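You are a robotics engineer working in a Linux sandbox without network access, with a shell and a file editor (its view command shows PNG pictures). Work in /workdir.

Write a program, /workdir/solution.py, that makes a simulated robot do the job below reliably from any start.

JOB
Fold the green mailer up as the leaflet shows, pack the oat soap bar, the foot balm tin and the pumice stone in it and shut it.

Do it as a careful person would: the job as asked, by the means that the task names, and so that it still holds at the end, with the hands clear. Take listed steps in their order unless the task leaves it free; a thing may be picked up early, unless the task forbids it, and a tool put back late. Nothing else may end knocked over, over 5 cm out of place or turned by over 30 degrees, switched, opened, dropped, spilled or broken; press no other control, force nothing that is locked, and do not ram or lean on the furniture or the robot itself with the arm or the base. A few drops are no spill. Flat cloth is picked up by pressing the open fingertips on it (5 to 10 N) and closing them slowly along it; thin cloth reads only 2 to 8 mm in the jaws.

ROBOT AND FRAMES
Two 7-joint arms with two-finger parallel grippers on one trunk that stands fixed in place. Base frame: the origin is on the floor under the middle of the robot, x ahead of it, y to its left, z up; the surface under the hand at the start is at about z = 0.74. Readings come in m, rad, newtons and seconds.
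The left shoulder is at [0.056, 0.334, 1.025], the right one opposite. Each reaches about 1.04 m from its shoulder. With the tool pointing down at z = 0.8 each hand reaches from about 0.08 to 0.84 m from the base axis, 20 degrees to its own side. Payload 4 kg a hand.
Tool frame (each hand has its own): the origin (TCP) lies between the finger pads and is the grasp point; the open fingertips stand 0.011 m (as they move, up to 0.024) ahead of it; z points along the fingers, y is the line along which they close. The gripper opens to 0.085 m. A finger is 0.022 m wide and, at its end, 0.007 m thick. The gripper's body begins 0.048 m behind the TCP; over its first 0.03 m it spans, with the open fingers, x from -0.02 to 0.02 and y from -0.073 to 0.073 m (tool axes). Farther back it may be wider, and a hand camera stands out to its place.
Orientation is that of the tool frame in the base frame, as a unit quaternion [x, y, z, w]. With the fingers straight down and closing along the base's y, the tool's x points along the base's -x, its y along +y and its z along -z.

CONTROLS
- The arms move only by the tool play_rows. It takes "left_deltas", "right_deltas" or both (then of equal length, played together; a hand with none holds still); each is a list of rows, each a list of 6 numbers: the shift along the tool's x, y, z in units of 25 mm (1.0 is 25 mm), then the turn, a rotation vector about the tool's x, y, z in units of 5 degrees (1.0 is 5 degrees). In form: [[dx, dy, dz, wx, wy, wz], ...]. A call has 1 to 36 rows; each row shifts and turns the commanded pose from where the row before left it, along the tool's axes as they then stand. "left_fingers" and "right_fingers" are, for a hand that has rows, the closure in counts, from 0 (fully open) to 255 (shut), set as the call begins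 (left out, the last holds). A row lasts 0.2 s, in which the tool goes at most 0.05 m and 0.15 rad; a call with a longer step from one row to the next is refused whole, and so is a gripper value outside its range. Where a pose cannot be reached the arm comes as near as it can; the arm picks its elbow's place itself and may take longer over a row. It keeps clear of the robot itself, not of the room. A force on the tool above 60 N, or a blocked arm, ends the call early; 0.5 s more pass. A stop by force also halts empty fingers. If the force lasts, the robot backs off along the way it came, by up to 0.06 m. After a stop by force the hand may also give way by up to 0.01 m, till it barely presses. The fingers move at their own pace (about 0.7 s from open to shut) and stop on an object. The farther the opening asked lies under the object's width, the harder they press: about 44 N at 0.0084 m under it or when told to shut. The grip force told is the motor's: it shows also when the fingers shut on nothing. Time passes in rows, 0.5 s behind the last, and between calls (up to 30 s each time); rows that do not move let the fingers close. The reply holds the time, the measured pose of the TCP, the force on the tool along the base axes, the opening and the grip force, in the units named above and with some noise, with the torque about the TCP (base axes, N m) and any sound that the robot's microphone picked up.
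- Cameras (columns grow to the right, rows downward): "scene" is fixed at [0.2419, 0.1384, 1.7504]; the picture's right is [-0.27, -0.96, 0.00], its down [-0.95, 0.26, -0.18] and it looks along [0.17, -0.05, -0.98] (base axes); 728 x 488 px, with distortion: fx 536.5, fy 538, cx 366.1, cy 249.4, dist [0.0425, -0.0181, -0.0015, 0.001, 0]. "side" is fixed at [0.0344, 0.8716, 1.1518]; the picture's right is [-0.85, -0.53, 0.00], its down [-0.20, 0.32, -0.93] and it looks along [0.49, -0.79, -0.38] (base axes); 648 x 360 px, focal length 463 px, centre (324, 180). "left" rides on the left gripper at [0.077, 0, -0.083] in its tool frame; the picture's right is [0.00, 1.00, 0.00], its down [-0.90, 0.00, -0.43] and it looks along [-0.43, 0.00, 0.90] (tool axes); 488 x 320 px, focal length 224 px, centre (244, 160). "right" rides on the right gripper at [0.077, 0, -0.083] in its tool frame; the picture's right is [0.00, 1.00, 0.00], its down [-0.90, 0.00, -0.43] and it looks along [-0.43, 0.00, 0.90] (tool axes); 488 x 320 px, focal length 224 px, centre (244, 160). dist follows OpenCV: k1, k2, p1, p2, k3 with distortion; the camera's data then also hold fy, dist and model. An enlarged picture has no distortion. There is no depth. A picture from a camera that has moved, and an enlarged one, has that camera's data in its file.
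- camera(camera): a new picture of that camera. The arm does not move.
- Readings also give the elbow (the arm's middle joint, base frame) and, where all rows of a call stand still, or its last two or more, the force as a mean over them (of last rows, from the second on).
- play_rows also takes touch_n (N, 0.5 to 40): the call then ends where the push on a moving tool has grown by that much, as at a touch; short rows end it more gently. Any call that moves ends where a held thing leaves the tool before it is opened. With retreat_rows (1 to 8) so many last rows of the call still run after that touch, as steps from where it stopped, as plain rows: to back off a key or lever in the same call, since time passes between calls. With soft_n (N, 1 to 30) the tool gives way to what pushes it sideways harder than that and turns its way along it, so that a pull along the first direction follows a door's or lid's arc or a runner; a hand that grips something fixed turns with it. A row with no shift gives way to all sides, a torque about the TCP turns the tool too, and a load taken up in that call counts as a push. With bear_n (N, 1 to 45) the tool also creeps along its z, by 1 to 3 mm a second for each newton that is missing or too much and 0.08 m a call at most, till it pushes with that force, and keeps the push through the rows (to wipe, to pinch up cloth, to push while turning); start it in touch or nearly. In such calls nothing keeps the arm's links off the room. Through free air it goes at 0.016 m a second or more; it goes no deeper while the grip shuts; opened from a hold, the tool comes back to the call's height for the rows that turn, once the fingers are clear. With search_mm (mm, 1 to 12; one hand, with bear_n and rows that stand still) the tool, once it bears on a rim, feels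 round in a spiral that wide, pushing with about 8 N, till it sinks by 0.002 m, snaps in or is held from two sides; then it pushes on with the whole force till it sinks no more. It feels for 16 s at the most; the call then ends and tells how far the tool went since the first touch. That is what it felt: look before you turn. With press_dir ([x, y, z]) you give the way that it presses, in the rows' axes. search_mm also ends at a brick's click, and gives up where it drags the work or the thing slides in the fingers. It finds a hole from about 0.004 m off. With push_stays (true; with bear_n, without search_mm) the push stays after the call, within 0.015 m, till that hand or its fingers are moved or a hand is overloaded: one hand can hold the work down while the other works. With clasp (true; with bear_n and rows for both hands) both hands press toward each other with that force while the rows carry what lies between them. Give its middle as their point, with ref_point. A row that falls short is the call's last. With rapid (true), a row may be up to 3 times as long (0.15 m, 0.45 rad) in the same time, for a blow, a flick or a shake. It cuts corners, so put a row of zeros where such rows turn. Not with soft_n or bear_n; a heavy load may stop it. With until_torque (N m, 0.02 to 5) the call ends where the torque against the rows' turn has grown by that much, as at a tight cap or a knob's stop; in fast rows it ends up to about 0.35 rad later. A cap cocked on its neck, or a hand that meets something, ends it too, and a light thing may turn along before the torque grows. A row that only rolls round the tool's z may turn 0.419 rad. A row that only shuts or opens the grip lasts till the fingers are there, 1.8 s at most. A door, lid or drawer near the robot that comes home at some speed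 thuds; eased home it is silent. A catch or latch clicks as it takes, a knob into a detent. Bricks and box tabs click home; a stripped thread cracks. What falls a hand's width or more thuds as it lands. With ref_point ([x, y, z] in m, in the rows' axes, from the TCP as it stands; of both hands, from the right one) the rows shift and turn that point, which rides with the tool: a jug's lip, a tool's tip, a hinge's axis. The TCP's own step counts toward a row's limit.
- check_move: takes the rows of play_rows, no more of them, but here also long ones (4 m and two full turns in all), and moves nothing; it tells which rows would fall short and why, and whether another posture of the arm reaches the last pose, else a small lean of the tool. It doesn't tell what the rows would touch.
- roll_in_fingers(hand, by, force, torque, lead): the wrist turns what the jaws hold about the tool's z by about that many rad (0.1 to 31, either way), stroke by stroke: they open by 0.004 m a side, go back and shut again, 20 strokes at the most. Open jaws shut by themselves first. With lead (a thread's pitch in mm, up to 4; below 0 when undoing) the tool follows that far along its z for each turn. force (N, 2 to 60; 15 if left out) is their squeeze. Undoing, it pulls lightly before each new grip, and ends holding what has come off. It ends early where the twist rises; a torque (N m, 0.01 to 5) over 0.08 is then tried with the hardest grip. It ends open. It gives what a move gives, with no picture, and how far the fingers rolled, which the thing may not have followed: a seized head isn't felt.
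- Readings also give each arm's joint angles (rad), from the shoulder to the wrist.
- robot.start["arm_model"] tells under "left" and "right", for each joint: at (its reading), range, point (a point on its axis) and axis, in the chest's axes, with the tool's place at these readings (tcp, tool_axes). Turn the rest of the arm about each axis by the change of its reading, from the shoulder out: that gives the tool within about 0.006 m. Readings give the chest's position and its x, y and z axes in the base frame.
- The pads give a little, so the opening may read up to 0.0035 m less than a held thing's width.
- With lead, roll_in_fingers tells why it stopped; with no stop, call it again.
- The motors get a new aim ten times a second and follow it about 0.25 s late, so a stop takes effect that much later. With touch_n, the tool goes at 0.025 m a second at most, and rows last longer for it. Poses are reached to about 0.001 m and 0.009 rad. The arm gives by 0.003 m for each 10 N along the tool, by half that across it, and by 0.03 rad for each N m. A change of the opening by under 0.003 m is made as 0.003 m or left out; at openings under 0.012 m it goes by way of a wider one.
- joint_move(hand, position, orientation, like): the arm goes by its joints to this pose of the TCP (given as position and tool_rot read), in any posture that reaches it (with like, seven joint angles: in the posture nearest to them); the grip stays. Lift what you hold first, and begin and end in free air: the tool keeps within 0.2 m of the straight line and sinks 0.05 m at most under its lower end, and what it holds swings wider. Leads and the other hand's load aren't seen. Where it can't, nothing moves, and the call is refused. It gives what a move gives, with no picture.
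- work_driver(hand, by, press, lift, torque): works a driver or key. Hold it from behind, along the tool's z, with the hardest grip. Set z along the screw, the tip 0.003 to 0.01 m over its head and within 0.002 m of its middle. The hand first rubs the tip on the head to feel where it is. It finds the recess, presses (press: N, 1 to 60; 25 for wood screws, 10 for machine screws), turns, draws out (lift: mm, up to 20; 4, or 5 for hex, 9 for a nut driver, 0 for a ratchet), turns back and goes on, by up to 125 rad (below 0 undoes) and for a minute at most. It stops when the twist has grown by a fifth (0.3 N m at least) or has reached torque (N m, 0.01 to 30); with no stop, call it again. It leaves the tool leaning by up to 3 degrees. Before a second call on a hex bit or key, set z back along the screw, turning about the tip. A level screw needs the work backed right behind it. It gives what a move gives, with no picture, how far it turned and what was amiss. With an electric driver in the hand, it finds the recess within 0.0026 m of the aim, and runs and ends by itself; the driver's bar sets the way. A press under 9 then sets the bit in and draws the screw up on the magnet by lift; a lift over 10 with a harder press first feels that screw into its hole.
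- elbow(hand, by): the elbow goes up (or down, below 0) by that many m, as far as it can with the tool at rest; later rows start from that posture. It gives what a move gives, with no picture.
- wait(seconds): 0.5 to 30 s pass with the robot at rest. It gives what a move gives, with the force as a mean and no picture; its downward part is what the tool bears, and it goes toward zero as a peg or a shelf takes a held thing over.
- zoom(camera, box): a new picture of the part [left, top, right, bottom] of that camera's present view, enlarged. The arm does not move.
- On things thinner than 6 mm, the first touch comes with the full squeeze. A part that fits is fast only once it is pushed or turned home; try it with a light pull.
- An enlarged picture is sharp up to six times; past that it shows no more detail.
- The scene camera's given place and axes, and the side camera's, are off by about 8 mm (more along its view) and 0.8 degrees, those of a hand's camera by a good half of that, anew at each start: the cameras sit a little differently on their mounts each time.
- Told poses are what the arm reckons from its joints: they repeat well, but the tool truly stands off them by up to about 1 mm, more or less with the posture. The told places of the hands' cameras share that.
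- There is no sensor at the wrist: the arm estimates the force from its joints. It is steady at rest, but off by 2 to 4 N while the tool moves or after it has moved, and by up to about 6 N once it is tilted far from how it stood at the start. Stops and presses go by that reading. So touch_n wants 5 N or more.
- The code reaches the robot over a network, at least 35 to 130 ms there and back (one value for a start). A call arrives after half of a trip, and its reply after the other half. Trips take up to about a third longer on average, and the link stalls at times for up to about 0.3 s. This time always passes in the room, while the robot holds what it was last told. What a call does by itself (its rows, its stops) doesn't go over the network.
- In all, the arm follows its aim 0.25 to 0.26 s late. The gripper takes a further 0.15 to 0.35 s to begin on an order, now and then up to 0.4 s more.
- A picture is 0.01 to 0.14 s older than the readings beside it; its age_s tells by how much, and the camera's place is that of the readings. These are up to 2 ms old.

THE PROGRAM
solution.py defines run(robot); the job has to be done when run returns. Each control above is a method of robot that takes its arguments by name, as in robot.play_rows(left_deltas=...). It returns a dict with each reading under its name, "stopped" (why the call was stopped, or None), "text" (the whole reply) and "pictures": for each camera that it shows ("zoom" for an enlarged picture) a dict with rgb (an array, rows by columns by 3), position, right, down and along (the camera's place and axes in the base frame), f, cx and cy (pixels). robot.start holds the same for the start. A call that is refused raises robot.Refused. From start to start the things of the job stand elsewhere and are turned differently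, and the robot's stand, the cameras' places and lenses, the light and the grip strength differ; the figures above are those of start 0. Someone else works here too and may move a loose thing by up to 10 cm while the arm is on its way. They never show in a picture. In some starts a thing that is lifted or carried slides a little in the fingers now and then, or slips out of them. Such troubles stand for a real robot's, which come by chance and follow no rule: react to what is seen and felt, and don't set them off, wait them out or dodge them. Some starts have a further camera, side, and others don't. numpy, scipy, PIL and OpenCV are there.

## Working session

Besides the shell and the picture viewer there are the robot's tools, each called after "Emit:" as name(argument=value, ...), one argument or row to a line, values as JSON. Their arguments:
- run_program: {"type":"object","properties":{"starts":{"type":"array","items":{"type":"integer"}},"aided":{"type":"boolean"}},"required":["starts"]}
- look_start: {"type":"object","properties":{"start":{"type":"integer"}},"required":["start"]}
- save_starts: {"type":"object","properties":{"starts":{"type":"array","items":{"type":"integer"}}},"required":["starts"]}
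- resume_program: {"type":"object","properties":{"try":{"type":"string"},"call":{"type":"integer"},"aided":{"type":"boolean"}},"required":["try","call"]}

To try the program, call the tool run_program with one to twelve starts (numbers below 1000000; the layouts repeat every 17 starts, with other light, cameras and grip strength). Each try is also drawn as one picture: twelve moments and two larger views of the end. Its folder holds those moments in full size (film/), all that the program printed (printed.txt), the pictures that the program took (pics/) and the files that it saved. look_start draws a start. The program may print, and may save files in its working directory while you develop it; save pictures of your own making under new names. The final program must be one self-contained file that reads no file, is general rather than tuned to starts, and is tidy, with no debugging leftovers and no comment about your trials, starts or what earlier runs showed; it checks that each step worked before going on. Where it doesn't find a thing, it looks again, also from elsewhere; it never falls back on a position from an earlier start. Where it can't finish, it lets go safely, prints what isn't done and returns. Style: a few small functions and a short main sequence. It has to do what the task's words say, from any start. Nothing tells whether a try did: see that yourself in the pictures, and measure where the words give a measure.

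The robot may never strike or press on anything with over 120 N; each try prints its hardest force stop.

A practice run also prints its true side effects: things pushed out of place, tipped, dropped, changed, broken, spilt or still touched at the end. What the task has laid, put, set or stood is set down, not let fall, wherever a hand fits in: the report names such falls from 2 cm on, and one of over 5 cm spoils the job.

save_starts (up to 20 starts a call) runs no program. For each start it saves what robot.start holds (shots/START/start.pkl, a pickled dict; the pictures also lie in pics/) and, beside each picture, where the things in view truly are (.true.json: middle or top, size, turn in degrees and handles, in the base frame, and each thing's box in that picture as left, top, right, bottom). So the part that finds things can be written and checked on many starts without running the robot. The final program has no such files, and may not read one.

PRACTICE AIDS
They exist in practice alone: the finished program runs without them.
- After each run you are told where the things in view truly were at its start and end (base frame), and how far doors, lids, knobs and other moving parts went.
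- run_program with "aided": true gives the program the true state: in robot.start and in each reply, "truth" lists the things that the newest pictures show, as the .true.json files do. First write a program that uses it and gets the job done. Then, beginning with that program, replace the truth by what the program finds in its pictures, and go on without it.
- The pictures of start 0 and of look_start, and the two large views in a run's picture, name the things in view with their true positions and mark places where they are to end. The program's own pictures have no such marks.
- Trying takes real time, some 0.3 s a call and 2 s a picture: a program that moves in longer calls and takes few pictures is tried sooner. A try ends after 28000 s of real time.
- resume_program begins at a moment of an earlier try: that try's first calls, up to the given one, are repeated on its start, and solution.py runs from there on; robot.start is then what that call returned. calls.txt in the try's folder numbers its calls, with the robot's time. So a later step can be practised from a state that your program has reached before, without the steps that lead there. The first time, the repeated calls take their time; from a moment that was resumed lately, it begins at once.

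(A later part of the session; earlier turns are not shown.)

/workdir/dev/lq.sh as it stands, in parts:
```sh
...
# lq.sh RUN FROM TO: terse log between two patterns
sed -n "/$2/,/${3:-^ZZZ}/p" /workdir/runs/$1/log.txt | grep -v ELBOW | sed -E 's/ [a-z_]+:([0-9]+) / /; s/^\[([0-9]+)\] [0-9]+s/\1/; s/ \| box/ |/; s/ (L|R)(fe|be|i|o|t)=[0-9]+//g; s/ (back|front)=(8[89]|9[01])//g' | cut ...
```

Emit:
run_program(
  starts=[19,23,25,27,11,14,15,16],
  aided=true,
)

```text
start 19: the program ran to its end; ended at 442 s after 311 calls; force stops 0; side effects: none; picture: runs/039_start19/film.png
truly, at the start (base frame, m): green mailer middle [0.327, 0.173, 0.741], turned -98.0 degrees; oat soap bar middle [0.364, -0.155, 0.755], turned -71.0 degrees; green mailer inside top [0.331, 0.172, 0.743], turned -98.0 degrees; foot balm tin middle [0.437, -0.129, 0.754], turned -71.0 degrees; pumice stone middle [0.511, -0.103, 0.755], turned -71.0 degrees; gift tray middle [0.437, -0.129, 0.746], turned -71.0 degrees; green mailer left lid wing middle [0.504, 0.247, 0.741], turned to 0.0 degrees (shut 90.0, open 0.0); green mailer left back ear middle [0.423, 0.269, 0.741], turned to 0.0 degrees (shut 90.0, open 0.0); green mailer lid middle [0.49, 0.15, 0.741], turned to -0.0 degrees (shut 90.0, open 0.0); green mailer right lid wing middle [0.477, 0.053, 0.741], turned to 0.0 degrees (shut 90.0, open 0.0); green mailer left wall top middle [0.348, 0.321, 0.741], turned to 0.0 degrees (shut 90.0, open 0.0); green mailer back wall middle [0.41, 0.161, 0.741], turned to -0.0 degrees (shut 90.0, open 0.0); green mailer tuck flap middle [0.567, 0.14, 0.741], turned to -0.0 degrees (shut 90.0, open 0.0); green mailer left outer wall middle [0.343, 0.289, 0.741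], turned to -0.0 degrees (shut 90.0, open 0.0); green mailer left inner wall middle [0.352, 0.353, 0.741], turned to 0.0 degrees (shut 90.0, open 0.0); green mailer right back ear middle [0.393, 0.054, 0.741], turned to 0.0 degrees (shut 90.0, open 0.0)
truly, at the end (base frame, m): green mailer middle [0.455, 0.208, 0.741], turned -85.0 degrees; oat soap bar middle [0.462, 0.16, 0.754], turned 5.0 degrees; green mailer inside top [0.459, 0.209, 0.743], turned -85.0 degrees; foot balm tin middle [0.437, 0.209, 0.754], turned -66.0 degrees; pumice stone middle [0.452, 0.258, 0.754], turned 6.0 degrees; green mailer right wall top middle [0.463, 0.123, 0.799], turned to 92.8 degrees (shut 90.0, open 0.0); green mailer lid middle [0.456, 0.208, 0.799], turned to 89.4 degrees (shut 90.0, open 0.0); green mailer tuck flap middle [0.404, 0.204, 0.773], turned to 90.2 degrees (shut 90.0, open 0.0); green mailer front wall middle [0.401, 0.203, 0.77], turned to 89.2 degrees (shut 90.0, open 0.0); green mailer right lid wing middle [0.462, 0.131, 0.778], turned to 88.9 degrees (shut 90.0, open 0.0); green mailer right front ear middle [0.432, 0.121, 0.769], turned to 89.5 degrees (shut 90.0, open 0.0); green mailer right inner wall middle [0.463, 0.127, 0.771], turned to 86.5 degrees (shut 90.0, open 0.0); green mailer right outer wall middle [0.463, 0.12, 0.771], turned to 89.5 degrees (shut 90.0, open 0.0); green mailer left wall top middle [0.447, 0.293, 0.799], turned to 91.8 degrees (shut 90.0, open 0.0); green mailer right back ear middle [0.493, 0.126, 0.769], turned to 89.5 degrees (shut 90.0, open 0.0); green mailer left outer wall middle [0.447, 0.296, 0.771], turned to 89.5 degrees (shut 90.0, open 0.0)
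truly, parts that move: green mailer left lid wing turns from 90 (shut) to 0 (open) degrees: 0 at the start, -0.2 to 147.3 on the way, 88.9 at the end; green mailer left back ear turns from 90 (shut) to 0 (open) degrees: 0 at the start, 0 to 163.9 on the way, 89.5 at the end; green mailer lid turns from 90 (shut) to 0 (open) degrees: -0 at the start, -0.3 to 89.4 on the way, 89.4 at the end; green mailer right lid wing turns from 90 (shut) to 0 (open) degrees: 0 at the start, 0 to 129.7 on the way, 88.9 at the end; green mailer left wall top turns from 90 (shut) to 0 (open) degrees: 0 at the start, 0 to 99.3 on the way, 91.8 at the end; green mailer back wall turns from 90 (shut) to 0 (open) degrees: -0 at the start, -0 to 91.3 on the way, 91.2 at the end; green mailer tuck flap turns from 90 (shut) to 0 (open) degrees: -0 at the start, -0.2 to 114.4 on the way, 90.2 at the end; green mailer left outer wall turns from 90 (shut) to 0 (open) degrees: -0 at the start, -0 to 90.4 on the way, 89.5 at the end
DONE

start 23: the program ran to its end; ended at 458 s after 309 calls; force stops 0; side effects: none; picture: runs/039_start23/film.png
truly, at the start (base frame, m): green mailer middle [0.388, 0.148, 0.741], turned -100.0 degrees; oat soap bar middle [0.516, -0.154, 0.755], turned 95.0 degrees; green mailer inside top [0.392, 0.147, 0.743], turned -100.0 degrees; foot balm tin middle [0.438, -0.16, 0.754], turned 95.0 degrees; pumice stone middle [0.36, -0.166, 0.755], turned 95.0 degrees; gift tray middle [0.438, -0.16, 0.746], turned 95.0 degrees; green mailer back wall middle [0.47, 0.133, 0.741], turned to -0.0 degrees (shut 90.0, open 0.0); green mailer right lid wing middle [0.533, 0.022, 0.741], turned to 0.0 degrees (shut 90.0, open 0.0); green mailer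 left outer wall middle [0.409, 0.264, 0.741], turned to -0.0 degrees (shut 90.0, open 0.0); green mailer right inner wall middle [0.355, -0.031, 0.741], turned to 0.0 degrees (shut 90.0, open 0.0); green mailer left back ear middle [0.488, 0.24, 0.741], turned to 0.0 degrees (shut 90.0, open 0.0); green mailer right back ear middle [0.449, 0.026, 0.741], turned to 0.0 degrees (shut 90.0, open 0.0); green mailer left wall top middle [0.415, 0.295, 0.741], turned to 0.0 degrees (shut 90.0, open 0.0); green mailer front wall middle [0.307, 0.163, 0.741], turned to 0.0 degrees (shut 90.0, open 0.0); green mailer left front ear middle [0.327, 0.27, 0.741], turned to -0.0 degrees (shut 90.0, open 0.0); green mailer right wall top middle [0.361, 0.001, 0.741], turned to 0.0 degrees (shut 90.0, open 0.0)
truly, at the end (base frame, m): green mailer middle [0.469, 0.227, 0.741], turned -82.0 degrees; oat soap bar middle [0.484, 0.18, 0.754], turned -170.0 degrees; green mailer inside top [0.473, 0.227, 0.743], turned -82.0 degrees; foot balm tin middle [0.456, 0.231, 0.754], turned 102.0 degrees; pumice stone middle [0.468, 0.279, 0.754], turned -176.0 degrees; green mailer right wall top middle [0.481, 0.143, 0.8], turned to 88.7 degrees (shut 90.0, open 0.0); green mailer lid middle [0.469, 0.227, 0.799], turned to 89.6 degrees (shut 90.0, open 0.0); green mailer tuck flap middle [0.418, 0.219, 0.773], turned to 90.0 degrees (shut 90.0, open 0.0); green mailer front wall middle [0.415, 0.219, 0.77], turned to 89.3 degrees (shut 90.0, open 0.0); green mailer right lid wing middle [0.48, 0.15, 0.778], turned to 88.9 degrees (shut 90.0, open 0.0); green mailer right front ear middle [0.451, 0.138, 0.769], turned to 89.5 degrees (shut 90.0, open 0.0); green mailer right inner wall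 middle [0.481, 0.146, 0.771], turned to 90.6 degrees (shut 90.0, open 0.0); green mailer right outer wall middle [0.482, 0.139, 0.771], turned to 89.5 degrees (shut 90.0, open 0.0); green mailer left wall top middle [0.457, 0.311, 0.799], turned to 91.2 degrees (shut 90.0, open 0.0); green mailer right back ear middle [0.511, 0.147, 0.769], turned to 89.5 degrees (shut 90.0, open 0.0); green mailer left outer wall middle [0.456, 0.314, 0.771], turned to 89.5 degrees (shut 90.0, open 0.0)
truly, parts that move: green mailer back wall turns from 90 (shut) to 0 (open) degrees: -0 at the start, -0 to 91.3 on the way, 91.3 at the end; green mailer right lid wing turns from 90 (shut) to 0 (open) degrees: 0 at the start, -0.4 to 133.4 on the way, 88.9 at the end; green mailer left outer wall turns from 90 (shut) to 0 (open) degrees: -0 at the start, -0 to 90.4 on the way, 89.5 at the end; green mailer right inner wall turns from 90 (shut) to 0 (open) degrees: 0 at the start, 0 to 106.5 on the way, 90.6 at the end; green mailer left back ear turns from 90 (shut) to 0 (open) degrees: 0 at the start, 0 to 161.5 on the way, 89.5 at the end; green mailer right back ear turns from 90 (shut) to 0 (open) degrees: 0 at the start, 0 to 160.2 on the way, 89.5 at the end; green mailer left wall top turns from 90 (shut) to 0 (open) degrees: 0 at the start, 0 to 99.4 on the way, 91.2 at the end; green mailer front wall turns from 90 (shut) to 0 (open) degrees: 0 at the start, 0 to 90.9 on the way, 89.3 at the end
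DONE

start 25: the program ran to its end; ended at 463 s after 309 calls; force stops 0; side effects: none; picture: runs/039_start25/film.png
truly, at the start (base frame, m): green mailer middle [0.476, 0.163, 0.741], turned -70.0 degrees; oat soap bar middle [0.563, -0.139, 0.755], turned 87.0 degrees; green mailer inside top [0.479, 0.164, 0.743], turned -70.0 degrees; foot balm tin middle [0.485, -0.135, 0.754], turned 87.0 degrees; pumice stone middle [0.407, -0.132, 0.755], turned 87.0 degrees; green mailer back wall middle [0.554, 0.191, 0.741], turned to -0.0 degrees (shut 90.0, open 0.0); green mailer left back ear middle [0.515, 0.293, 0.741], turned to 0.0 degrees (shut 90.0, open 0.0); green mailer left outer wall middle [0.436, 0.274, 0.741], turned to -0.0 degrees (shut 90.0, open 0.0); green mailer left wall top middle [0.425, 0.304, 0.741], turned to 0.0 degrees (shut 90.0, open 0.0); green mailer front wall middle [0.398, 0.135, 0.741], turned to 0.0 degrees (shut 90.0, open 0.0); green mailer lid middle [0.63, 0.219, 0.741], turned to -0.0 degrees (shut 90.0, open 0.0); green mailer left front ear middle [0.362, 0.237, 0.741], turned to -0.0 degrees (shut 90.0, open 0.0); green mailer left lid wing middle [0.597, 0.312, 0.741], turned to 0.0 degrees (shut 90.0, open 0.0); green mailer left inner wall middle [0.414, 0.334, 0.741], turned to 0.0 degrees (shut 90.0, open 0.0); green mailer right back ear middle [0.589, 0.089, 0.741], turned to 0.0 degrees (shut 90.0, open 0.0); green mailer right outer wall middle [0.516, 0.053, 0.741], turned to -0.0 degrees (shut 90.0, open 0.0)
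truly, at the end (base frame, m): green mailer middle [0.475, 0.225, 0.741], turned -82.0 degrees; oat soap bar middle [0.487, 0.177, 0.754], turned -173.0 degrees; green mailer inside top [0.479, 0.225, 0.743], turned -82.0 degrees; foot balm tin middle [0.461, 0.226, 0.754], turned 96.0 degrees; pumice stone middle [0.469, 0.274, 0.754], turned -172.0 degrees; green mailer right wall top middle [0.486, 0.14, 0.799], turned to 90.9 degrees (shut 90.0, open 0.0); green mailer lid middle [0.475, 0.225, 0.799], turned to 89.4 degrees (shut 90.0, open 0.0); green mailer tuck flap middle [0.424, 0.218, 0.773], turned to 90.2 degrees (shut 90.0, open 0.0); green mailer front wall middle [0.421, 0.218, 0.77], turned to 89.3 degrees (shut 90.0, open 0.0); green mailer right lid wing middle [0.485, 0.148, 0.778], turned to 88.9 degrees (shut 90.0, open 0.0); green mailer right front ear middle [0.456, 0.136, 0.769], turned to 89.5 degrees (shut 90.0, open 0.0); green mailer right inner wall middle [0.486, 0.144, 0.771], turned to 88.4 degrees (shut 90.0, open 0.0); green mailer right outer wall middle [0.487, 0.137, 0.771], turned to 89.5 degrees (shut 90.0, open 0.0); green mailer left wall top middle [0.464, 0.309, 0.799], turned to 92.9 degrees (shut 90.0, open 0.0); green mailer right back ear middle [0.516, 0.144, 0.769], turned to 89.5 degrees (shut 90.0, open 0.0); green mailer left outer wall middle [0.463, 0.313, 0.771], turned to 89.5 degrees (shut 90.0, open 0.0)
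truly, parts that move: green mailer back wall turns from 90 (shut) to 0 (open) degrees: -0 at the start, -0 to 91.3 on the way, 91.3 at the end; green mailer left back ear turns from 90 (shut) to 0 (open) degrees: 0 at the start, 0 to 161.1 on the way, 89.5 at the end; green mailer left outer wall turns from 90 (shut) to 0 (open) degrees: -0 at the start, -0 to 90.4 on the way, 89.5 at the end; green mailer left wall top turns from 90 (shut) to 0 (open) degrees: 0 at the start, 0 to 99.2 on the way, 92.9 at the end; green mailer front wall turns from 90 (shut) to 0 (open) degrees: 0 at the start, 0 to 91.5 on the way, 89.3 at the end; green mailer lid turns from 90 (shut) to 0 (open) degrees: -0 at the start, -0 to 89.4 on the way, 89.4 at the end; green mailer left front ear turns from 90 (shut) to 0 (open) degrees: -0 at the start, -0 to 162.6 on the way, 89.5 at the end; green mailer left lid wing turns from 90 (shut) to 0 (open) degrees: 0 at the start, -0.4 to 157.7 on the way, 91.4 at the end
DONE

start 27: the program ran to its end; ended at 477 s after 315 calls; force stops 0; side effects: none; picture: runs/039_start27/film.png
truly, at the start (base frame, m): green mailer middle [0.489, 0.269, 0.741], turned -62.0 degrees; oat soap bar middle [0.441, -0.128, 0.755], turned -91.0 degrees; green mailer inside top [0.492, 0.271, 0.743], turned -62.0 degrees; foot balm tin middle [0.519, -0.128, 0.754], turned -91.0 degrees; pumice stone middle [0.597, -0.129, 0.755], turned -91.0 degrees; green mailer front wall middle [0.416, 0.23, 0.741], turned to 0.0 degrees (shut 90.0, open 0.0); green mailer right outer wall middle [0.544, 0.166, 0.741], turned to -0.0 degrees (shut 90.0, open 0.0); green mailer right front ear middle [0.468, 0.135, 0.741], turned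 to -0.0 degrees (shut 90.0, open 0.0); green mailer back wall middle [0.562, 0.308, 0.741], turned to -0.0 degrees (shut 90.0, open 0.0); green mailer right wall top middle [0.56, 0.137, 0.741], turned to 0.0 degrees (shut 90.0, open 0.0); green mailer right back ear middle [0.612, 0.212, 0.741], turned to 0.0 degrees (shut 90.0, open 0.0); green mailer left outer wall middle [0.433, 0.372, 0.741], turned to -0.0 degrees (shut 90.0, open 0.0); green mailer right inner wall middle [0.575, 0.109, 0.741], turned to 0.0 degrees (shut 90.0, open 0.0); green mailer left front ear middle [0.365, 0.326, 0.741], turned to -0.0 degrees (shut 90.0, open 0.0); green mailer left back ear middle [0.509, 0.403, 0.741], turned to 0.0 degrees (shut 90.0, open 0.0); green mailer left wall top middle [0.417, 0.401, 0.741], turned to 0.0 degrees (shut 90.0, open 0.0)
truly, at the end (base frame, m): green mailer middle [0.467, 0.221, 0.741], turned -84.0 degrees; oat soap bar middle [0.476, 0.175, 0.754], turned 5.0 degrees; green mailer inside top [0.471, 0.222, 0.743], turned -84.0 degrees; foot balm tin middle [0.45, 0.225, 0.754], turned -85.0 degrees; pumice stone middle [0.464, 0.274, 0.754], turned 6.0 degrees; green mailer right wall top middle [0.476, 0.137, 0.799], turned to 92.5 degrees (shut 90.0, open 0.0); green mailer lid middle [0.467, 0.221, 0.797], turned to 91.3 degrees (shut 90.0, open 0.0); green mailer front wall middle [0.413, 0.216, 0.77], turned to 89.2 degrees (shut 90.0, open 0.0); green mailer tuck flap middle [0.416, 0.216, 0.769], turned to 88.3 degrees (shut 90.0, open 0.0); green mailer right front ear middle [0.445, 0.134, 0.769], turned to 89.5 degrees (shut 90.0, open 0.0); green mailer right lid wing middle [0.476, 0.144, 0.776], turned to 88.9 degrees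 (shut 90.0, open 0.0); green mailer right inner wall middle [0.475, 0.14, 0.771], turned to 86.7 degrees (shut 90.0, open 0.0); green mailer right outer wall middle [0.476, 0.133, 0.771], turned to 89.5 degrees (shut 90.0, open 0.0); green mailer left wall top middle [0.459, 0.306, 0.799], turned to 92.7 degrees (shut 90.0, open 0.0); green mailer right back ear middle [0.505, 0.14, 0.769], turned to 89.5 degrees (shut 90.0, open 0.0); green mailer left lid wing middle [0.46, 0.297, 0.776], turned to 92.7 degrees (shut 90.0, open 0.0)
truly, parts that move: green mailer front wall turns from 90 (shut) to 0 (open) degrees: 0 at the start, 0 to 89.5 on the way, 89.2 at the end; green mailer right outer wall turns from 90 (shut) to 0 (open) degrees: -0 at the start, -0 to 90.5 on the way, 89.5 at the end; green mailer right front ear turns from 90 (shut) to 0 (open) degrees: -0 at the start, -0 to 158.2 on the way, 89.5 at the end; green mailer back wall turns from 90 (shut) to 0 (open) degrees: -0 at the start, -0 to 91.3 on the way, 91.3 at the end; green mailer right wall top turns from 90 (shut) to 0 (open) degrees: 0 at the start, 0 to 99.4 on the way, 92.5 at the end; green mailer right back ear turns from 90 (shut) to 0 (open) degrees: 0 at the start, 0 to 161.3 on the way, 89.5 at the end; green mailer left outer wall turns from 90 (shut) to 0 (open) degrees: -0 at the start, -0 to 90.4 on the way, 89.5 at the end; green mailer right inner wall turns from 90 (shut) to 0 (open) degrees: 0 at the start, 0 to 99.7 on the way, 86.7 at the end
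DONE

start 11: the program ran to its end; ended at 505 s after 333 calls; force stops 0; side effects: none; picture: runs/039_start11/film.png
truly, at the start (base frame, m): green mailer middle [0.39, 0.211, 0.741], turned -80.0 degrees; oat soap bar middle [0.353, -0.134, 0.755], turned -92.0 degrees; green mailer inside top [0.394, 0.212, 0.743], turned -80.0 degrees; foot balm tin middle [0.431, -0.137, 0.754], turned -92.0 degrees; pumice stone middle [0.509, -0.14, 0.755], turned -92.0 degrees; green mailer back wall middle [0.472, 0.226, 0.741], turned to -0.0 degrees (shut 90.0, open 0.0); green mailer lid middle [0.552, 0.24, 0.741], turned to -0.0 degrees (shut 90.0, open 0.0); green mailer right back ear middle [0.49, 0.119, 0.741], turned to 0.0 degrees (shut 90.0, open 0.0); green mailer right lid wing middle [0.57, 0.144, 0.741], turned to 0.0 degrees (shut 90.0, open 0.0); green mailer left back ear middle [0.452, 0.332, 0.741], turned to 0.0 degrees (shut 90.0, open 0.0); green mailer left lid wing middle [0.535, 0.337, 0.741], turned to 0.0 degrees (shut 90.0, open 0.0); green mailer tuck flap middle [0.629, 0.254, 0.741], turned to -0.0 degrees (shut 90.0, open 0.0); green mailer right outer wall middle [0.411, 0.095, 0.741], turned to -0.0 degrees (shut 90.0, open 0.0); green mailer left outer wall middle [0.37, 0.327, 0.741], turned to -0.0 degrees (shut 90.0, open 0.0); green mailer right wall top middle [0.417, 0.064, 0.741], turned to 0.0 degrees (shut 90.0, open 0.0); green mailer front wall middle [0.309, 0.196, 0.741], turned to 0.0 degrees (shut 90.0, open 0.0)
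truly, at the end (base frame, m): green mailer middle [0.448, 0.216, 0.741], turned -87.0 degrees; oat soap bar middle [0.454, 0.168, 0.754], turned 2.0 degrees; green mailer inside top [0.452, 0.216, 0.743], turned -87.0 degrees; foot balm tin middle [0.432, 0.218, 0.754], turned -76.0 degrees; pumice stone middle [0.448, 0.268, 0.754], turned 2.0 degrees; green mailer right wall top middle [0.452, 0.131, 0.8], turned to 88.3 degrees (shut 90.0, open 0.0); green mailer lid middle [0.449, 0.216, 0.797], turned to 91.4 degrees (shut 90.0, open 0.0); green mailer front wall middle [0.394, 0.214, 0.77], turned to 89.2 degrees (shut 90.0, open 0.0); green mailer tuck flap middle [0.397, 0.214, 0.769], turned to 88.2 degrees (shut 90.0, open 0.0); green mailer right front ear middle [0.422, 0.13, 0.769], turned to 89.5 degrees (shut 90.0, open 0.0); green mailer right lid wing middle [0.453, 0.139, 0.776], turned to 88.9 degrees (shut 90.0, open 0.0); green mailer right inner wall middle [0.452, 0.135, 0.771], turned to 91.0 degrees (shut 90.0, open 0.0); green mailer right outer wall middle [0.452, 0.128, 0.771], turned to 89.5 degrees (shut 90.0, open 0.0); green mailer left wall top middle [0.444, 0.301, 0.799], turned to 92.9 degrees (shut 90.0, open 0.0); green mailer right back ear middle [0.482, 0.133, 0.769], turned to 89.5 degrees (shut 90.0, open 0.0); green mailer left outer wall middle [0.444, 0.305, 0.771], turned to 89.5 degrees (shut 90.0, open 0.0)
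truly, parts that move: green mailer back wall turns from 90 (shut) to 0 (open) degrees: -0 at the start, -0 to 91.3 on the way, 91.2 at the end; green mailer lid turns from 90 (shut) to 0 (open) degrees: -0 at the start, -0.5 to 91.4 on the way, 91.4 at the end; green mailer right back ear turns from 90 (shut) to 0 (open) degrees: 0 at the start, 0 to 159.9 on the way, 89.5 at the end; green mailer right lid wing turns from 90 (shut) to 0 (open) degrees: 0 at the start, 0 to 129.5 on the way, 88.9 at the end; green mailer left back ear turns from 90 (shut) to 0 (open) degrees: 0 at the start, 0 to 163 on the way, 89.5 at the end; green mailer left lid wing turns from 90 (shut) to 0 (open) degrees: 0 at the start, -0.2 to 152.4 on the way, 90.5 at the end; green mailer tuck flap turns from 90 (shut) to 0 (open) degrees: -0 at the start, -0.7 to 118.6 on the way, 88.2 at the end; green mailer right outer wall turns from 90 (shut) to 0 (open) degrees: -0 at the start, -0 to 90.5 on the way, 89.5 at the end
DONE

start 14: the program ran to its end; ended at 259 s after 179 calls; force stops 0; side effects: none; picture: runs/039_start14/film.png
truly, at the start (base frame, m): green mailer middle [0.361, 0.229, 0.741], turned -84.0 degrees; oat soap bar middle [0.321, -0.154, 0.755], turned -68.0 degrees; green mailer inside top [0.365, 0.23, 0.743], turned -84.0 degrees; foot balm tin middle [0.393, -0.125, 0.754], turned -68.0 degrees; pumice stone middle [0.465, -0.096, 0.755], turned -68.0 degrees; gift tray middle [0.393, -0.125, 0.746], turned -68.0 degrees; green mailer left back ear middle [0.43, 0.346, 0.741], turned to 0.0 degrees (shut 90.0, open 0.0); green mailer back wall middle [0.444, 0.239, 0.741], turned to -0.0 degrees (shut 90.0, open 0.0); green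 mailer left lid wing middle [0.514, 0.345, 0.741], turned to 0.0 degrees (shut 90.0, open 0.0); green mailer left outer wall middle [0.348, 0.346, 0.741], turned to -0.0 degrees (shut 90.0, open 0.0); green mailer lid middle [0.525, 0.248, 0.741], turned to -0.0 degrees (shut 90.0, open 0.0); green mailer left wall top middle [0.344, 0.378, 0.741], turned to 0.0 degrees (shut 90.0, open 0.0); green mailer left inner wall middle [0.341, 0.41, 0.741], turned to 0.0 degrees (shut 90.0, open 0.0); green mailer right inner wall middle [0.381, 0.049, 0.741], turned to 0.0 degrees (shut 90.0, open 0.0); green mailer tuck flap middle [0.602, 0.256, 0.741], turned to -0.0 degrees (shut 90.0, open 0.0); green mailer left front ear middle [0.268, 0.328, 0.741], turned to -0.0 degrees (shut 90.0, open 0.0)
truly, at the end (base frame, m): green mailer middle [0.461, 0.209, 0.741], turned -90.0 degrees; oat soap bar middle [0.321, -0.154, 0.755], turned -68.0 degrees; green mailer inside top [0.465, 0.209, 0.743], turned -90.0 degrees; foot balm tin middle [0.393, -0.125, 0.754], turned -68.0 degrees; pumice stone middle [0.465, -0.096, 0.755], turned -68.0 degrees; green mailer left lid wing middle [0.515, 0.307, 0.853], turned to 0.0 degrees (shut 90.0, open 0.0); green mailer right lid wing middle [0.516, 0.111, 0.853], turned to 0.0 degrees (shut 90.0, open 0.0); green mailer left wall top middle [0.461, 0.294, 0.799], turned to 92.8 degrees (shut 90.0, open 0.0); green mailer right wall top middle [0.462, 0.123, 0.8], turned to 90.1 degrees (shut 90.0, open 0.0); green mailer left outer wall middle [0.461, 0.297, 0.771], turned to 89.5 degrees (shut 90.0, open 0.0); green mailer left inner wall middle [0.461, 0.29, 0.771], turned to 86.5 degrees (shut 90.0, open 0.0); green mailer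 right inner wall middle [0.462, 0.127, 0.771], turned to 89.2 degrees (shut 90.0, open 0.0); green mailer right outer wall middle [0.462, 0.12, 0.771], turned to 89.5 degrees (shut 90.0, open 0.0); green mailer left front ear middle [0.43, 0.294, 0.769], turned to 89.5 degrees (shut 90.0, open 0.0); green mailer right front ear middle [0.431, 0.123, 0.769], turned to 89.5 degrees (shut 90.0, open 0.0); green mailer left back ear middle [0.492, 0.294, 0.769], turned to 89.5 degrees (shut 90.0, open 0.0)
truly, parts that move: green mailer left back ear turns from 90 (shut) to 0 (open) degrees: 0 at the start, 0 to 164.7 on the way, 89.5 at the end; green mailer back wall turns from 90 (shut) to 0 (open) degrees: -0 at the start, -0 to 89 on the way, 82.7 at the end; green mailer left lid wing turns from 90 (shut) to 0 (open) degrees: 0 at the start, 0 to 0 on the way, 0 at the end; green mailer left outer wall turns from 90 (shut) to 0 (open) degrees: -0 at the start, -0 to 90.4 on the way, 89.5 at the end; green mailer lid turns from 90 (shut) to 0 (open) degrees: -0 at the start, -0 to 8.6 on the way, 1.3 at the end; green mailer left wall top turns from 90 (shut) to 0 (open) degrees: 0 at the start, 0 to 99.3 on the way, 92.8 at the end; green mailer left inner wall turns from 90 (shut) to 0 (open) degrees: 0 at the start, 0 to 106.4 on the way, 86.5 at the end; green mailer right inner wall turns from 90 (shut) to 0 (open) degrees: 0 at the start, 0 to 108.3 on the way, 89.2 at the end
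FAILED in finish_box at call 179: the tabs of the left wall do not click

start 15: the program ran to its end; ended at 479 s after 303 calls; force stops 0; side effects: none; picture: runs/039_start15/film.png
truly, at the start (base frame, m): green mailer middle [0.396, 0.28, 0.741], turned -67.0 degrees; oat soap bar middle [0.345, -0.086, 0.755], turned -77.0 degrees; green mailer inside top [0.4, 0.282, 0.743], turned -67.0 degrees; foot balm tin middle [0.421, -0.069, 0.754], turned -77.0 degrees; pumice stone middle [0.498, -0.052, 0.755], turned -77.0 degrees; gift tray middle [0.421, -0.069, 0.746], turned -77.0 degrees; green mailer left lid wing middle [0.511, 0.435, 0.741], turned to 0.0 degrees (shut 90.0, open 0.0); green mailer left back ear middle [0.43, 0.412, 0.741], turned to 0.0 degrees (shut 90.0, open 0.0); green mailer lid middle [0.548, 0.344, 0.741], turned to -0.0 degrees (shut 90.0, open 0.0); green mailer back wall middle [0.473, 0.312, 0.741], turned to -0.0 degrees (shut 90.0, open 0.0); green mailer left outer wall middle [0.351, 0.389, 0.741], turned to -0.0 degrees (shut 90.0, open 0.0); green mailer left wall top middle [0.339, 0.419, 0.741], turned to 0.0 degrees (shut 90.0, open 0.0); green mailer tuck flap middle [0.62, 0.374, 0.741], turned to -0.0 degrees (shut 90.0, open 0.0); green mailer left inner wall middle [0.326, 0.448, 0.741], turned to 0.0 degrees (shut 90.0, open 0.0); green mailer right inner wall middle [0.466, 0.113, 0.741], turned to 0.0 degrees (shut 90.0, open 0.0); green mailer right lid wing middle [0.587, 0.253, 0.741], turned to 0.0 degrees (shut 90.0, open 0.0)
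truly, at the end (base frame, m): green mailer middle [0.49, 0.222, 0.741], turned -83.0 degrees; oat soap bar middle [0.5, 0.175, 0.754], turned 7.0 degrees; green mailer inside top [0.494, 0.223, 0.743], turned -83.0 degrees; foot balm tin middle [0.474, 0.223, 0.754], turned -72.0 degrees; pumice stone middle [0.485, 0.272, 0.754], turned 7.0 degrees; green mailer right wall top middle [0.5, 0.137, 0.799], turned to 90.9 degrees (shut 90.0, open 0.0); green mailer lid middle [0.49, 0.222, 0.799], turned to 89.6 degrees (shut 90.0, open 0.0); green mailer tuck flap middle [0.439, 0.216, 0.773], turned to 90.0 degrees (shut 90.0, open 0.0); green mailer front wall middle [0.436, 0.215, 0.77], turned to 89.2 degrees (shut 90.0, open 0.0); green mailer right lid wing middle [0.499, 0.145, 0.778], turned to 88.9 degrees (shut 90.0, open 0.0); green mailer right front ear middle [0.47, 0.134, 0.769], turned to 89.5 degrees (shut 90.0, open 0.0); green mailer right inner wall middle [0.5, 0.141, 0.771], turned to 88.4 degrees (shut 90.0, open 0.0); green mailer right outer wall middle [0.501, 0.134, 0.771], turned to 89.5 degrees (shut 90.0, open 0.0); green mailer left wall top middle [0.479, 0.307, 0.8], turned to 89.9 degrees (shut 90.0, open 0.0); green mailer right back ear middle [0.53, 0.141, 0.769], turned to 89.5 degrees (shut 90.0, open 0.0); green mailer left lid wing middle [0.48, 0.298, 0.778], turned to 90.4 degrees (shut 90.0, open 0.0)
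truly, parts that move: green mailer left lid wing turns from 90 (shut) to 0 (open) degrees: 0 at the start, -0.5 to 151.5 on the way, 90.4 at the end; green mailer left back ear turns from 90 (shut) to 0 (open) degrees: 0 at the start, 0 to 162.2 on the way, 89.5 at the end; green mailer lid turns from 90 (shut) to 0 (open) degrees: -0 at the start, -0 to 89.6 on the way, 89.6 at the end; green mailer back wall turns from 90 (shut) to 0 (open) degrees: -0 at the start, -0 to 91.3 on the way, 91.2 at the end; green mailer left outer wall turns from 90 (shut) to 0 (open) degrees: -0 at the start, -0 to 90.4 on the way, 89.5 at the end; green mailer left wall top turns from 90 (shut) to 0 (open) degrees: 0 at the start, 0 to 98.9 on the way, 89.9 at the end; green mailer tuck flap turns from 90 (shut) to 0 (open) degrees: -0 at the start, -1.4 to 113.7 on the way, 90 at the end; green mailer left inner wall turns from 90 (shut) to 0 (open) degrees: 0 at the start, 0 to 107.6 on the way, 89.4 at the end
DONE

start 16: the program ran to its end; ended at 483 s after 312 calls; force stops 0; side effects: none; picture: runs/039_start16/film.png
truly, at the start (base frame, m): green mailer middle [0.405, 0.209, 0.741], turned -48.0 degrees; oat soap bar middle [0.331, -0.055, 0.755], turned -97.0 degrees; green mailer inside top [0.408, 0.212, 0.743], turned -48.0 degrees; foot balm tin middle [0.408, -0.065, 0.754], turned -97.0 degrees; pumice stone middle [0.486, -0.074, 0.755], turned -97.0 degrees; green mailer lid middle [0.528, 0.318, 0.741], turned to -0.0 degrees (shut 90.0, open 0.0); green mailer left lid wing middle [0.463, 0.392, 0.741], turned to 0.0 degrees (shut 90.0, open 0.0); green mailer tuck flap middle [0.586, 0.37, 0.741], turned to -0.0 degrees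 (shut 90.0, open 0.0); green mailer back wall middle [0.467, 0.265, 0.741], turned to -0.0 degrees (shut 90.0, open 0.0); gift tray middle [0.408, -0.065, 0.746], turned -97.0 degrees; green mailer left back ear middle [0.394, 0.345, 0.741], turned to 0.0 degrees (shut 90.0, open 0.0); green mailer right lid wing middle [0.593, 0.245, 0.741], turned to 0.0 degrees (shut 90.0, open 0.0); green mailer right back ear middle [0.538, 0.182, 0.741], turned to 0.0 degrees (shut 90.0, open 0.0); green mailer right inner wall middle [0.525, 0.073, 0.741], turned to 0.0 degrees (shut 90.0, open 0.0); green mailer left outer wall middle [0.327, 0.297, 0.741], turned to -0.0 degrees (shut 90.0, open 0.0); green mailer right wall top middle [0.504, 0.097, 0.741], turned to 0.0 degrees (shut 90.0, open 0.0)
truly, at the end (base frame, m): green mailer middle [0.461, 0.216, 0.741], turned -84.0 degrees; oat soap bar middle [0.466, 0.166, 0.754], turned 4.0 degrees; green mailer inside top [0.465, 0.216, 0.743], turned -84.0 degrees; foot balm tin middle [0.44, 0.217, 0.754], turned -95.0 degrees; pumice stone middle [0.456, 0.267, 0.754], turned 6.0 degrees; green mailer right wall top middle [0.47, 0.131, 0.799], turned to 92.7 degrees (shut 90.0, open 0.0); green mailer lid middle [0.461, 0.216, 0.798], turned to 90.4 degrees (shut 90.0, open 0.0); green mailer tuck flap middle [0.41, 0.211, 0.771], turned to 89.2 degrees (shut 90.0, open 0.0); green mailer front wall middle [0.407, 0.21, 0.77], turned to 89.2 degrees (shut 90.0, open 0.0); green mailer right front ear middle [0.439, 0.128, 0.769], turned to 89.5 degrees (shut 90.0, open 0.0); green mailer right lid wing middle [0.469, 0.139, 0.777], turned to 88.9 degrees (shut 90.0, open 0.0); green mailer right inner wall middle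 [0.469, 0.135, 0.771], turned to 86.6 degrees (shut 90.0, open 0.0); green mailer right outer wall middle [0.47, 0.128, 0.771], turned to 89.5 degrees (shut 90.0, open 0.0); green mailer left wall top middle [0.453, 0.301, 0.8], turned to 87.9 degrees (shut 90.0, open 0.0); green mailer right back ear middle [0.499, 0.134, 0.769], turned to 89.5 degrees (shut 90.0, open 0.0); green mailer left outer wall middle [0.452, 0.304, 0.771], turned to 89.5 degrees (shut 90.0, open 0.0)
truly, parts that move: green mailer lid turns from 90 (shut) to 0 (open) degrees: -0 at the start, -0.1 to 90.4 on the way, 90.4 at the end; green mailer left lid wing turns from 90 (shut) to 0 (open) degrees: 0 at the start, -0.5 to 153.1 on the way, 91 at the end; green mailer tuck flap turns from 90 (shut) to 0 (open) degrees: -0 at the start, -1.5 to 121.3 on the way, 89.2 at the end; green mailer back wall turns from 90 (shut) to 0 (open) degrees: -0 at the start, -0 to 91.3 on the way, 91.2 at the end; green mailer left back ear turns from 90 (shut) to 0 (open) degrees: 0 at the start, 0 to 165.5 on the way, 89.5 at the end; green mailer right lid wing turns from 90 (shut) to 0 (open) degrees: 0 at the start, 0 to 128.9 on the way, 88.9 at the end; green mailer right back ear turns from 90 (shut) to 0 (open) degrees: 0 at the start, 0 to 160.8 on the way, 89.5 at the end; green mailer right inner wall turns from 90 (shut) to 0 (open) degrees: 0 at the start, 0 to 107.5 on the way, 86.6 at the end
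DONE
```

```bash
cd /workdir; python3 dev/sum.py 039 | cut -c1-260; cp solution.py dev/sol039dev.py; sed -n '/^== stand_walls/,$p' runs/039_start14/log.txt | grep -v ELBOW | sed -E 's/ [a-z_]+:([0-9]+) / /; s/^\[([0-9]+)\] [0-9]+s/\1/; s/ \| box/ |/; s/ (lid|tuck)=[-0-9\/]+//g' | cut -c1-175 | head -48
```

```text
039_start11 surv6/2 su4/20 rb9/16 rf16/18 fre8/20 fle8/13 sw9/7 rlw17/5 rrw20/5 fb13/27 hl3/4 pack60/4 bt4/7 fw28/5 ti9/7 sl8/5 | DONE
     [158]left-tool; [234]left-tool; [237]foot:None; [239]foot:-1,-4,0; [247]left-tool
039_start14 surv6/3 su4/24 rb9/14 rf16/25 fre8/28 fle8/14 sw9/9 rlw17/6 rrw16/4 fb16/43 | FAILED in finish_box at call 179: the tabs of the left wall do not click
     
039_start15 surv6/3 su4/22 rb9/14 rf12/20 fre8/23 fle8/13 sw9/7 rlw17/7 rrw19/6 fb14/28 hl3/5 pack42/3 bt4/5 fw28/5 ti9/6 sl8/5 | DONE
     [275]reach
039_start16 surv6/3 su8/23 rb9/13 rf12/24 fre8/30 fle8/13 sw9/10 rlw17/5 rrw19/5 fb14/28 hl3/4 pack42/4 bt4/5 fw29/6 ti9/7 sl8/5 | DONE
     [279] err -0.4,3.5,1.9 q0.95 0.2s; [283]reach; [288]left-tool
039_start19 surv6/3 su8/18 rb9/14 rf12/18 fre8/20 fle8/13 sw9/6 rlw17/7 rrw19/5 fb14/28 hl3/5 pack42/4 bt4/4 fw28/5 ti9/7 sl8/4 | DONE
     [279] err 0.1,2.4,2.2 q0.93 0.3s; [283]reach
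039_start23 surv6/3 su8/19 rb9/16 rf12/24 fre8/24 fle8/11 sw9/8 rlw17/7 rrw19/5 fb13/26 hl3/4 pack42/3 bt4/6 fw28/6 ti9/7 sl8/4 | DONE
     [186] err 1.9,3.5,0.3 q0.77 0.2s
039_start25 surv6/4 su8/17 rb9/15 rf12/22 fre8/26 fle8/15 sw9/7 rlw15/6 rrw19/5 fb14/30 hl3/3 pack42/5 bt4/3 fw28/6 ti9/7 sl8/4 | DONE
     [72] err 2.9,-3.8,1.1 q0.99 0.3s; [137]left-tool; [299] err 3.3,-0.3,-0.3 q0.95 0.2s
039_start27 surv6/3 su8/17 rb9/19 rf12/19 fre8/24 fle8/14 sw9/8 rlw17/8 rrw18/5 fb13/29 hl3/6 pack43/10 bt4/6 fw28/6 ti9/8 sl11/8 | DONE
     [159]left-tool; [160]left-tool; [236]stopped in row 6 (right hand): the force on the tool c; [265] err 0.4,3.8,-2.1 q0.90 0.3s; [282]reach; [304]stopped in row 6 (right hand): the force on the tool c
== stand_walls
104 |l [-93,12,80] F[-1,-1,3] g85/0 |r [120,-70,112] F[1,2,-2] g0/22 | 460,253,-89 back=48 front=53 Lbe=87 Lfe=84 Rfe=80
   LOOK[108] err 0.4,-0.0,-0.7 q0.96 0.2s Lbe=85/87 Lfe=83/84 Rbe=83/81 Rfe=77/80 back=47/48 front=53/53
109 |l [-92,-4,60] F[-2,0,9] g86/1 | 460,253,-89 back=63 front=56 Lbe=88 Lfe=83 Rfe=80
110 |l [-90,1,57] F[0,0,8] g62/1 | 460,253,-89 back=64 front=75 Lbe=88 Lfe=86 Rfe=80
111 |l [-89,7,53] F[1,0,6] g45/0 | 460,253,-89 back=69 front=85 Lbe=90 Lfe=88 Rfe=80
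112 |l [-88,7,48] F[-2,-1,4] g25/0 | 460,253,-89 back=80 front=86 Lbe=91 Lfe=89 Rfe=80
113 |l [-87,7,43] F[-3,-2,7] g13/0 | 460,253,-89 back=89 front=92 Lbe=92 Lfe=90 Rfe=80
   LOOK[115] err 0.2,-0.3,-0.5 q0.98 0.4s Lbe=91/92 Lfe=83/90 Rbe=86/81 Rfe=86/80 back=86/89 front=92/91
116 |r [88,-18,57] F[2,1,-1] g28/0 | 460,253,-89 front=92 Lbe=92 Lfe=90 Rbe=81 Rfe=80
117 |r [88,11,15] F[1,0,-1] g28/0 | 460,253,-89 Lbe=92 Lfe=90 Rbe=81 Rfe=80
118 |r [84,11,16] F[3,2,-1] g3/23 | 460,253,-89 front=92 Lbe=92 Lfe=90 Rbe=90 Rfe=90
== roll_left_wall
119 |l [-197,-9,90] F[0,1,2] g66/0 | 460,253,-90 back=89 front=92 Rbe=90 Rfe=90
   LOOK[122] err 2.0,0.5,0.3 q0.98 0.2s Lbe=92/92 Lfe=83/90 Rbe=88/90 Rfe=86/90 back=89/89 front=94/92
123 |l [-197,-9,29] F[-4,1,4] g66/0 |r [86,10,17] F[1,3,-2] g3/23 | 460,252,-90 TILT7 back=89 front=91 Rbe=90 Rfe=90 Ro=7
124 |l [-166,-8,29] F[-4,1,1] g66/0 | 460,252,-90 TILT7 front=91 Lfe=84 Rbe=90 Rfe=90 Ro=7
125 |r [83,11,16] F[3,1,0] g3/23 | 460,253,-90 front=91 Lbe=87 Lfe=84 Li=4 Lo=9 Lt=4 Rbe=90 Rfe=90
126 |l [-210,-9,105] F[-3,0,2] g66/0 | 460,253,-90 back=89 front=91 Li=1 Lt=1 Rbe=90 Rfe=90
   LOOK[128] err 1.5,0.4,0.4 q0.94 0.3s Lbe=93/87 Lfe=83/84 Li=1/1 Lo=22/9 Lt=2/1 Rbe=90/90 Rfe=86/90 back=89/89 front=93/91
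129 |l [-224,-4,22] F[-3,-1,2] g0/22 | 460,253,-90 back=89 front=91 Li=1 Lo=23 Lt=1 Rbe=90 Rfe=90
130 |l [-127,-5,85] F[-5,-1,-2] g0/23 | 460,253,-89 front=91 Lfe=88 Li=4 Lo=69 Lt=5 Rbe=90 Rfe=90
131 |l [-125,-5,86] F[-3,0,1] g54/0 | 460,253,-90 Lbe=89 Lfe=89 Li=4 Lo=85 Lt=5 Rbe=90 Rfe=90
132 |l [-68,-4,35] F[2,-1,4] g55/0 | 460,253,-89 front=91 Lbe=90 Lfe=90 Li=24 Lo=90 Lt=99 Rbe=90 Rfe=90
133 |l [-72,-5,24] F[2,2,1] g41/0 | 460,254,-89 back=89 front=91 Lbe=90 Lfe=90 Li=40 Lo=90 Lt=99 Rbe=90 Rfe=90
134 |l [-78,-5,15] F[3,2,1] g28/1 | 460,254,-90 front=91 Lbe=90 Lfe=90 Li=59 Lo=90 Lt=99 Rbe=90 Rfe=90
135 |l [-83,-4,15] F[1,1,6] g21/8 | 460,254,-90 front=91 Lbe=89 Lfe=89 Li=82 Lo=89 Lt=85 Rbe=89 Rfe=89
136 |l [-86,-4,15] F[2,2,4] g14/7 | 460,254,-90 front=91 Lbe=90 Lfe=90 Li=103 Lo=90 Lt=72 Rbe=89 Rfe=89
137 |l [-87,-4,15] F[1,1,4] g9/18 | 460,253,-90 front=91 Lbe=90 Lfe=90 Li=106 Lo=90 Lt=74 Rbe=90 Rfe=90
138 |l [-84,-6,11] F[-1,1,0] g18/0 | 460,253,-90 front=91 Lbe=90 Lfe=90 Li=101 Lo=90 Lt=78 Rbe=90 Rfe=90
139 |l [-87,-5,11] F[1,1,0] g12/0 | 460,253,-90 front=91 Lbe=90 Lfe=90 Li=101 Lo=90 Lt=78 Rbe=90 Rfe=90
140 |l [-87,-5,11] F[1,1,-1] g10/5 | 460,253,-90 front=91 Lbe=90 Lfe=90 Li=101 Lo=90 Lt=79 Rbe=90 Rfe=90
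== roll_right_wall
141 |r [83,10,16] F[2,1,-2] g24/0 | 460,253,-90 front=86 Lbe=90 Lfe=90 Li=101 Lo=90 Lt=80 Rbe=81 Rfe=80
142 |r [87,-33,77] F[2,2,-3] g24/0 | 460,253,-89 back=83 front=86 Lbe=90 Lfe=90 Li=101 Lo=90 Lt=80 Rbe=81 Rfe=80
143 |r [196,-9,92] F[-1,2,2] g66/0 | 461,253,-89 back=83 front=86 Lbe=90 Lfe=90 Li=101 Lo=90 Lt=80
   LOOK[146] err 0.9,-0.2,-0.5 q0.96 0.2s Rbe=91/81 Rfe=86/80 back=84/83 front=88/86
147 |l [-87,-6,12] F[1,1,0] g9/5 |r [196,-9,30] F[0,1,3] g66/0 | 461,253,-89 TILT7 back=83 front=86 Lbe=90 Lfe=90 Li=100 Lo=90 Lt=80
148 |r [164,-9,31] F[-1,1,1] g66/0 | 461,253,-89 TILT6 front=86 Lbe=90 Lfe=90 Li=100 Lo=90 Lt=80 Rbe=81 Rfe=80
149 |l [-85,-5,12] F[-2,0,0] g10/5 | 461,252,-89 front=83 Lbe=90 Lfe=90 Li=100 Lo=90 Lt=80 Rbe=81 Rfe=80 Ri=4 Ro=8 Rt=4
150 |r [209,-9,106] F[-1,3,0] g66/0 | 461,252,-89 back=83 front=83 Lbe=89 Lfe=89 Li=100 Lo=90 Lt=80 Ri=1 Rt=1
   LOOK[152] err 0.5,0.2,-0.6 q1.00 0.4s Rbe=92/81 Rfe=86/80 Ri=-2/1 Ro=21/8 Rt=7/1 back=83/83 front=89/83
153 |r [222,-6,23] F[0,2,1] g0/22 | 461,252,-89 back=83 front=83 Lbe=89 Lfe=89 Li=100 Lo=90 Lt=80 Ri=1 Ro=23 Rt=1
154 |r [126,-5,87] F[0,0,0] g0/22 | 461,252,-89 TILT2 front=83 Lbe=90 Lfe=90 Li=100 Lo=90 Lt=80 Rfe=85 Ri=4 Ro=67 Rt=5
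155 |r [124,-5,88] F[2,2,2] g54/0 | 461,252,-89 Lbe=89 Lfe=89 Li=100 Lo=90 Lt=80 Rbe=88 Rfe=88 Ri=4 Ro=84 Rt=5
156 |r [68,-6,35] F[0,1,3] g55/1 | 461,252,-89 front=83 Lbe=89 Lfe=89 Li=100 Lo=90 Lt=80 Rbe=90 Rfe=90 Ri=42 Ro=90 Rt=82
157 |r [71,-5,25] F[-1,1,1] g41/1 | 461,251,-89 front=83 Lbe=89 Lfe=89 Li=100 Lo=90 Lt=80 Rbe=90 Rfe=90 Ri=58 Ro=90 Rt=84
158 |r [77,-5,16] F[-1,1,1] g28/1 | 461,252,-89 front=83 Lbe=89 Lfe=89 Li=100 Lo=90 Lt=80 Rbe=89 Rfe=89 Ri=76 Ro=89 Rt=84
```

```bash
cd /workdir && sed -n '/^\[159\]/,$p' runs/039_start14/log.txt | grep -v ELBOW | sed -E 's/ [a-z_]+:([0-9]+) / /; s/^\[([0-9]+)\] [0-9]+s/\1/; s/ \| box/ |/; s/ (lid|tuck|[LR][bf]e|[LR]o)=[-0-9\/]+//g' | cut -c1-150; echo; for d in runs/03[789]_*; do echo -n "$(basename $d): "; awk '/^\[/{n=$1; w=$3; sub(/:.*/,"",w); match($0,/Lt=[0-9]+/); lt=substr($0,RSTART,RLENGTH); match($0,/Rt=[0-9]+/); rt=substr($0,RSTART,RLENGTH)} /^== /{st=$2} /click/{printf "%s %s/%s %s %s %s; ", n, st, w, lt, rt, (gsub(/click/,"click"))}' $d/log.txt; echo; done | sed 's/roll_//g; s/_wall//g' | cut -c1-200; grep -h -m2 click runs/039_start15/log.txt
```

```text
159 |r [81,-5,15] F[-1,1,0] g18/4 | 461,251,-89 front=83 Li=100 Lt=80 Ri=91 Rt=79
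160 |r [85,-6,15] F[-2,1,-1] g9/3 | 461,252,-89 front=85 Li=100 Lt=80 Ri=108 Rt=72
    > heard: click, click
161 |r [85,-6,15] F[-1,1,-1] g10/3 | 461,252,-89 front=85 Li=100 Lt=80 Ri=108 Rt=72
== finish_box
162 |l [-86,-6,15] F[1,0,-1] g9/5 |r [85,-6,19] F[0,1,-2] g10/3 | 460,252,-89 front=86 Li=100 Lt=80 Ri=108 Rt=72
163 |l [-86,-6,15] F[-1,1,0] g9/5 |r [84,-6,18] F[-1,0,-1] g10/3 | 461,211,-90 front=86 Li=100 Lt=80 Ri=108 Rt=72
164 |l [-86,-6,16] F[-1,0,-1] g22/0 |r [85,-5,19] F[1,2,-1] g22/0 | 462,209,-90 front=86 Li=99 Lt=80 Ri=106 Rt=72
165 |l [-86,-26,90] F[-1,2,-1] g22/0 |r [84,-25,93] F[1,2,0] g22/0 | 462,209,-90 Li=99 Lt=80 Ri=106 Rt=72
   LOOK[167] err 1.0,0.7,0.1 q0.93 0.2s
168 |r [84,0,67] F[1,1,0] g0/22 | 462,209,-90 Li=99 Lt=80 Ri=106 Rt=72
169 |r [82,0,64] F[2,0,14] g0/18 | 462,209,-90 Li=99 Lt=80 Ri=98 Rt=81
    > heard: click, click
170 |r [82,0,63] F[3,-1,18] g0/18 | 462,209,-90 Li=99 Lt=80 Ri=96 Rt=83
171 |r [82,0,63] F[4,-2,22] g0/18 | 462,209,-90 Li=99 Lt=80 Ri=93 Rt=88
172 |r [82,0,63] F[5,-2,26] g0/17 | 462,209,-90 Li=99 Lt=80 Ri=89 Rt=91
173 |r [83,0,101] F[1,0,-3] g0/21 | 462,209,-90 Li=99 Lt=80 Ri=89 Rt=90
174 |l [-85,0,66] F[-1,0,0] g0/22 | 462,209,-90 Li=99 Lt=80 Ri=89 Rt=90
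175 |l [-84,0,63] F[-1,-3,24] g0/18 | 462,209,-90 Li=90 Lt=90 Ri=89 Rt=90
176 |l [-84,0,63] F[-2,-3,29] g0/18 | 462,209,-90 Li=86 Lt=94 Ri=89 Rt=90
177 |l [-84,0,63] F[-2,-4,36] g0/18 | 462,209,-90 Li=86 Lt=94 Ri=89 Rt=90
178 |l [-84,0,63] F[-3,-5,43] g0/18 | 462,209,-90 Li=86 Lt=94 Ri=89 Rt=90
179 |l [-85,-1,100] F[1,0,0] g0/22 | 461,209,-90 Li=86 Lt=93 Ri=89 Rt=90
FAILED in finish_box at call 179: the tabs of the left wall do not click

037_start1: [145] left/side Lt=80  2; [168] right/side Lt=81 Rt=80 2; 
037_start13: [139] left/side Lt=81  2; [159] right/side Lt=81 Rt=81 2; 
037_start3: [154] left/side Lt=81  2; [180] right/side Lt=81 Rt=81 2; 
037_start4: [138] left/side Lt=80  2; [162] right/side Lt=81 Rt=80 2; 
037_start9: [146] left/side Lt=80  2; [167] right/side Lt=80 Rt=80 2; 
038_start19: [140] left/side Lt=80  2; [160] right/side Lt=81 Rt=81 2; 
038_start22: [138] left/side Lt=81  2; [163] right/side Lt=81 Rt=80 2; 
038_start23: [137] left/side Lt=80  2; [161] right/side Lt=81 Rt=80 2; 
038_start24: [137] left/side Lt=80  2; [157] right/side Lt=80 Rt=80 2; 
038_start25: [138] left/side Lt=81  2; [162] right/side Lt=81 Rt=80 2; 
038_start27: [138] left/side Lt=81  2; [161] right/side Lt=82 Rt=80 2; 
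039_start11: [171] finish_box/press_top Lt=80 Rt=80 2; [176] finish_box/press_top Lt=92 Rt=88 2; 
039_start14: [160] right/side Lt=80 Rt=72 2; [169] finish_box/press_top Lt=80 Rt=81 2; [179] finish_box/press_top Lt=93 Rt=90 1; 
039_start15: [132] left/side Lt=80  2; [154] right/side Lt=80 Rt=80 2; 
039_start16: [138] left/side Lt=80  2; [164] right/side Lt=82 Rt=80 2; 
039_start19: [138] left/side Lt=81  2; [162] right/side Lt=81 Rt=80 2; 
039_start23: [137] left/side Lt=80  2; [171] finish_box/press_top Lt=81 Rt=82 2; 
039_start25: [137] left/side Lt=80  2; [162] right/side Lt=81 Rt=80 2; 
039_start27: [138] left/side Lt=81  2; [162] right/side Lt=82 Rt=80 2; 
    > heard: click, click
    > heard: click, click
```

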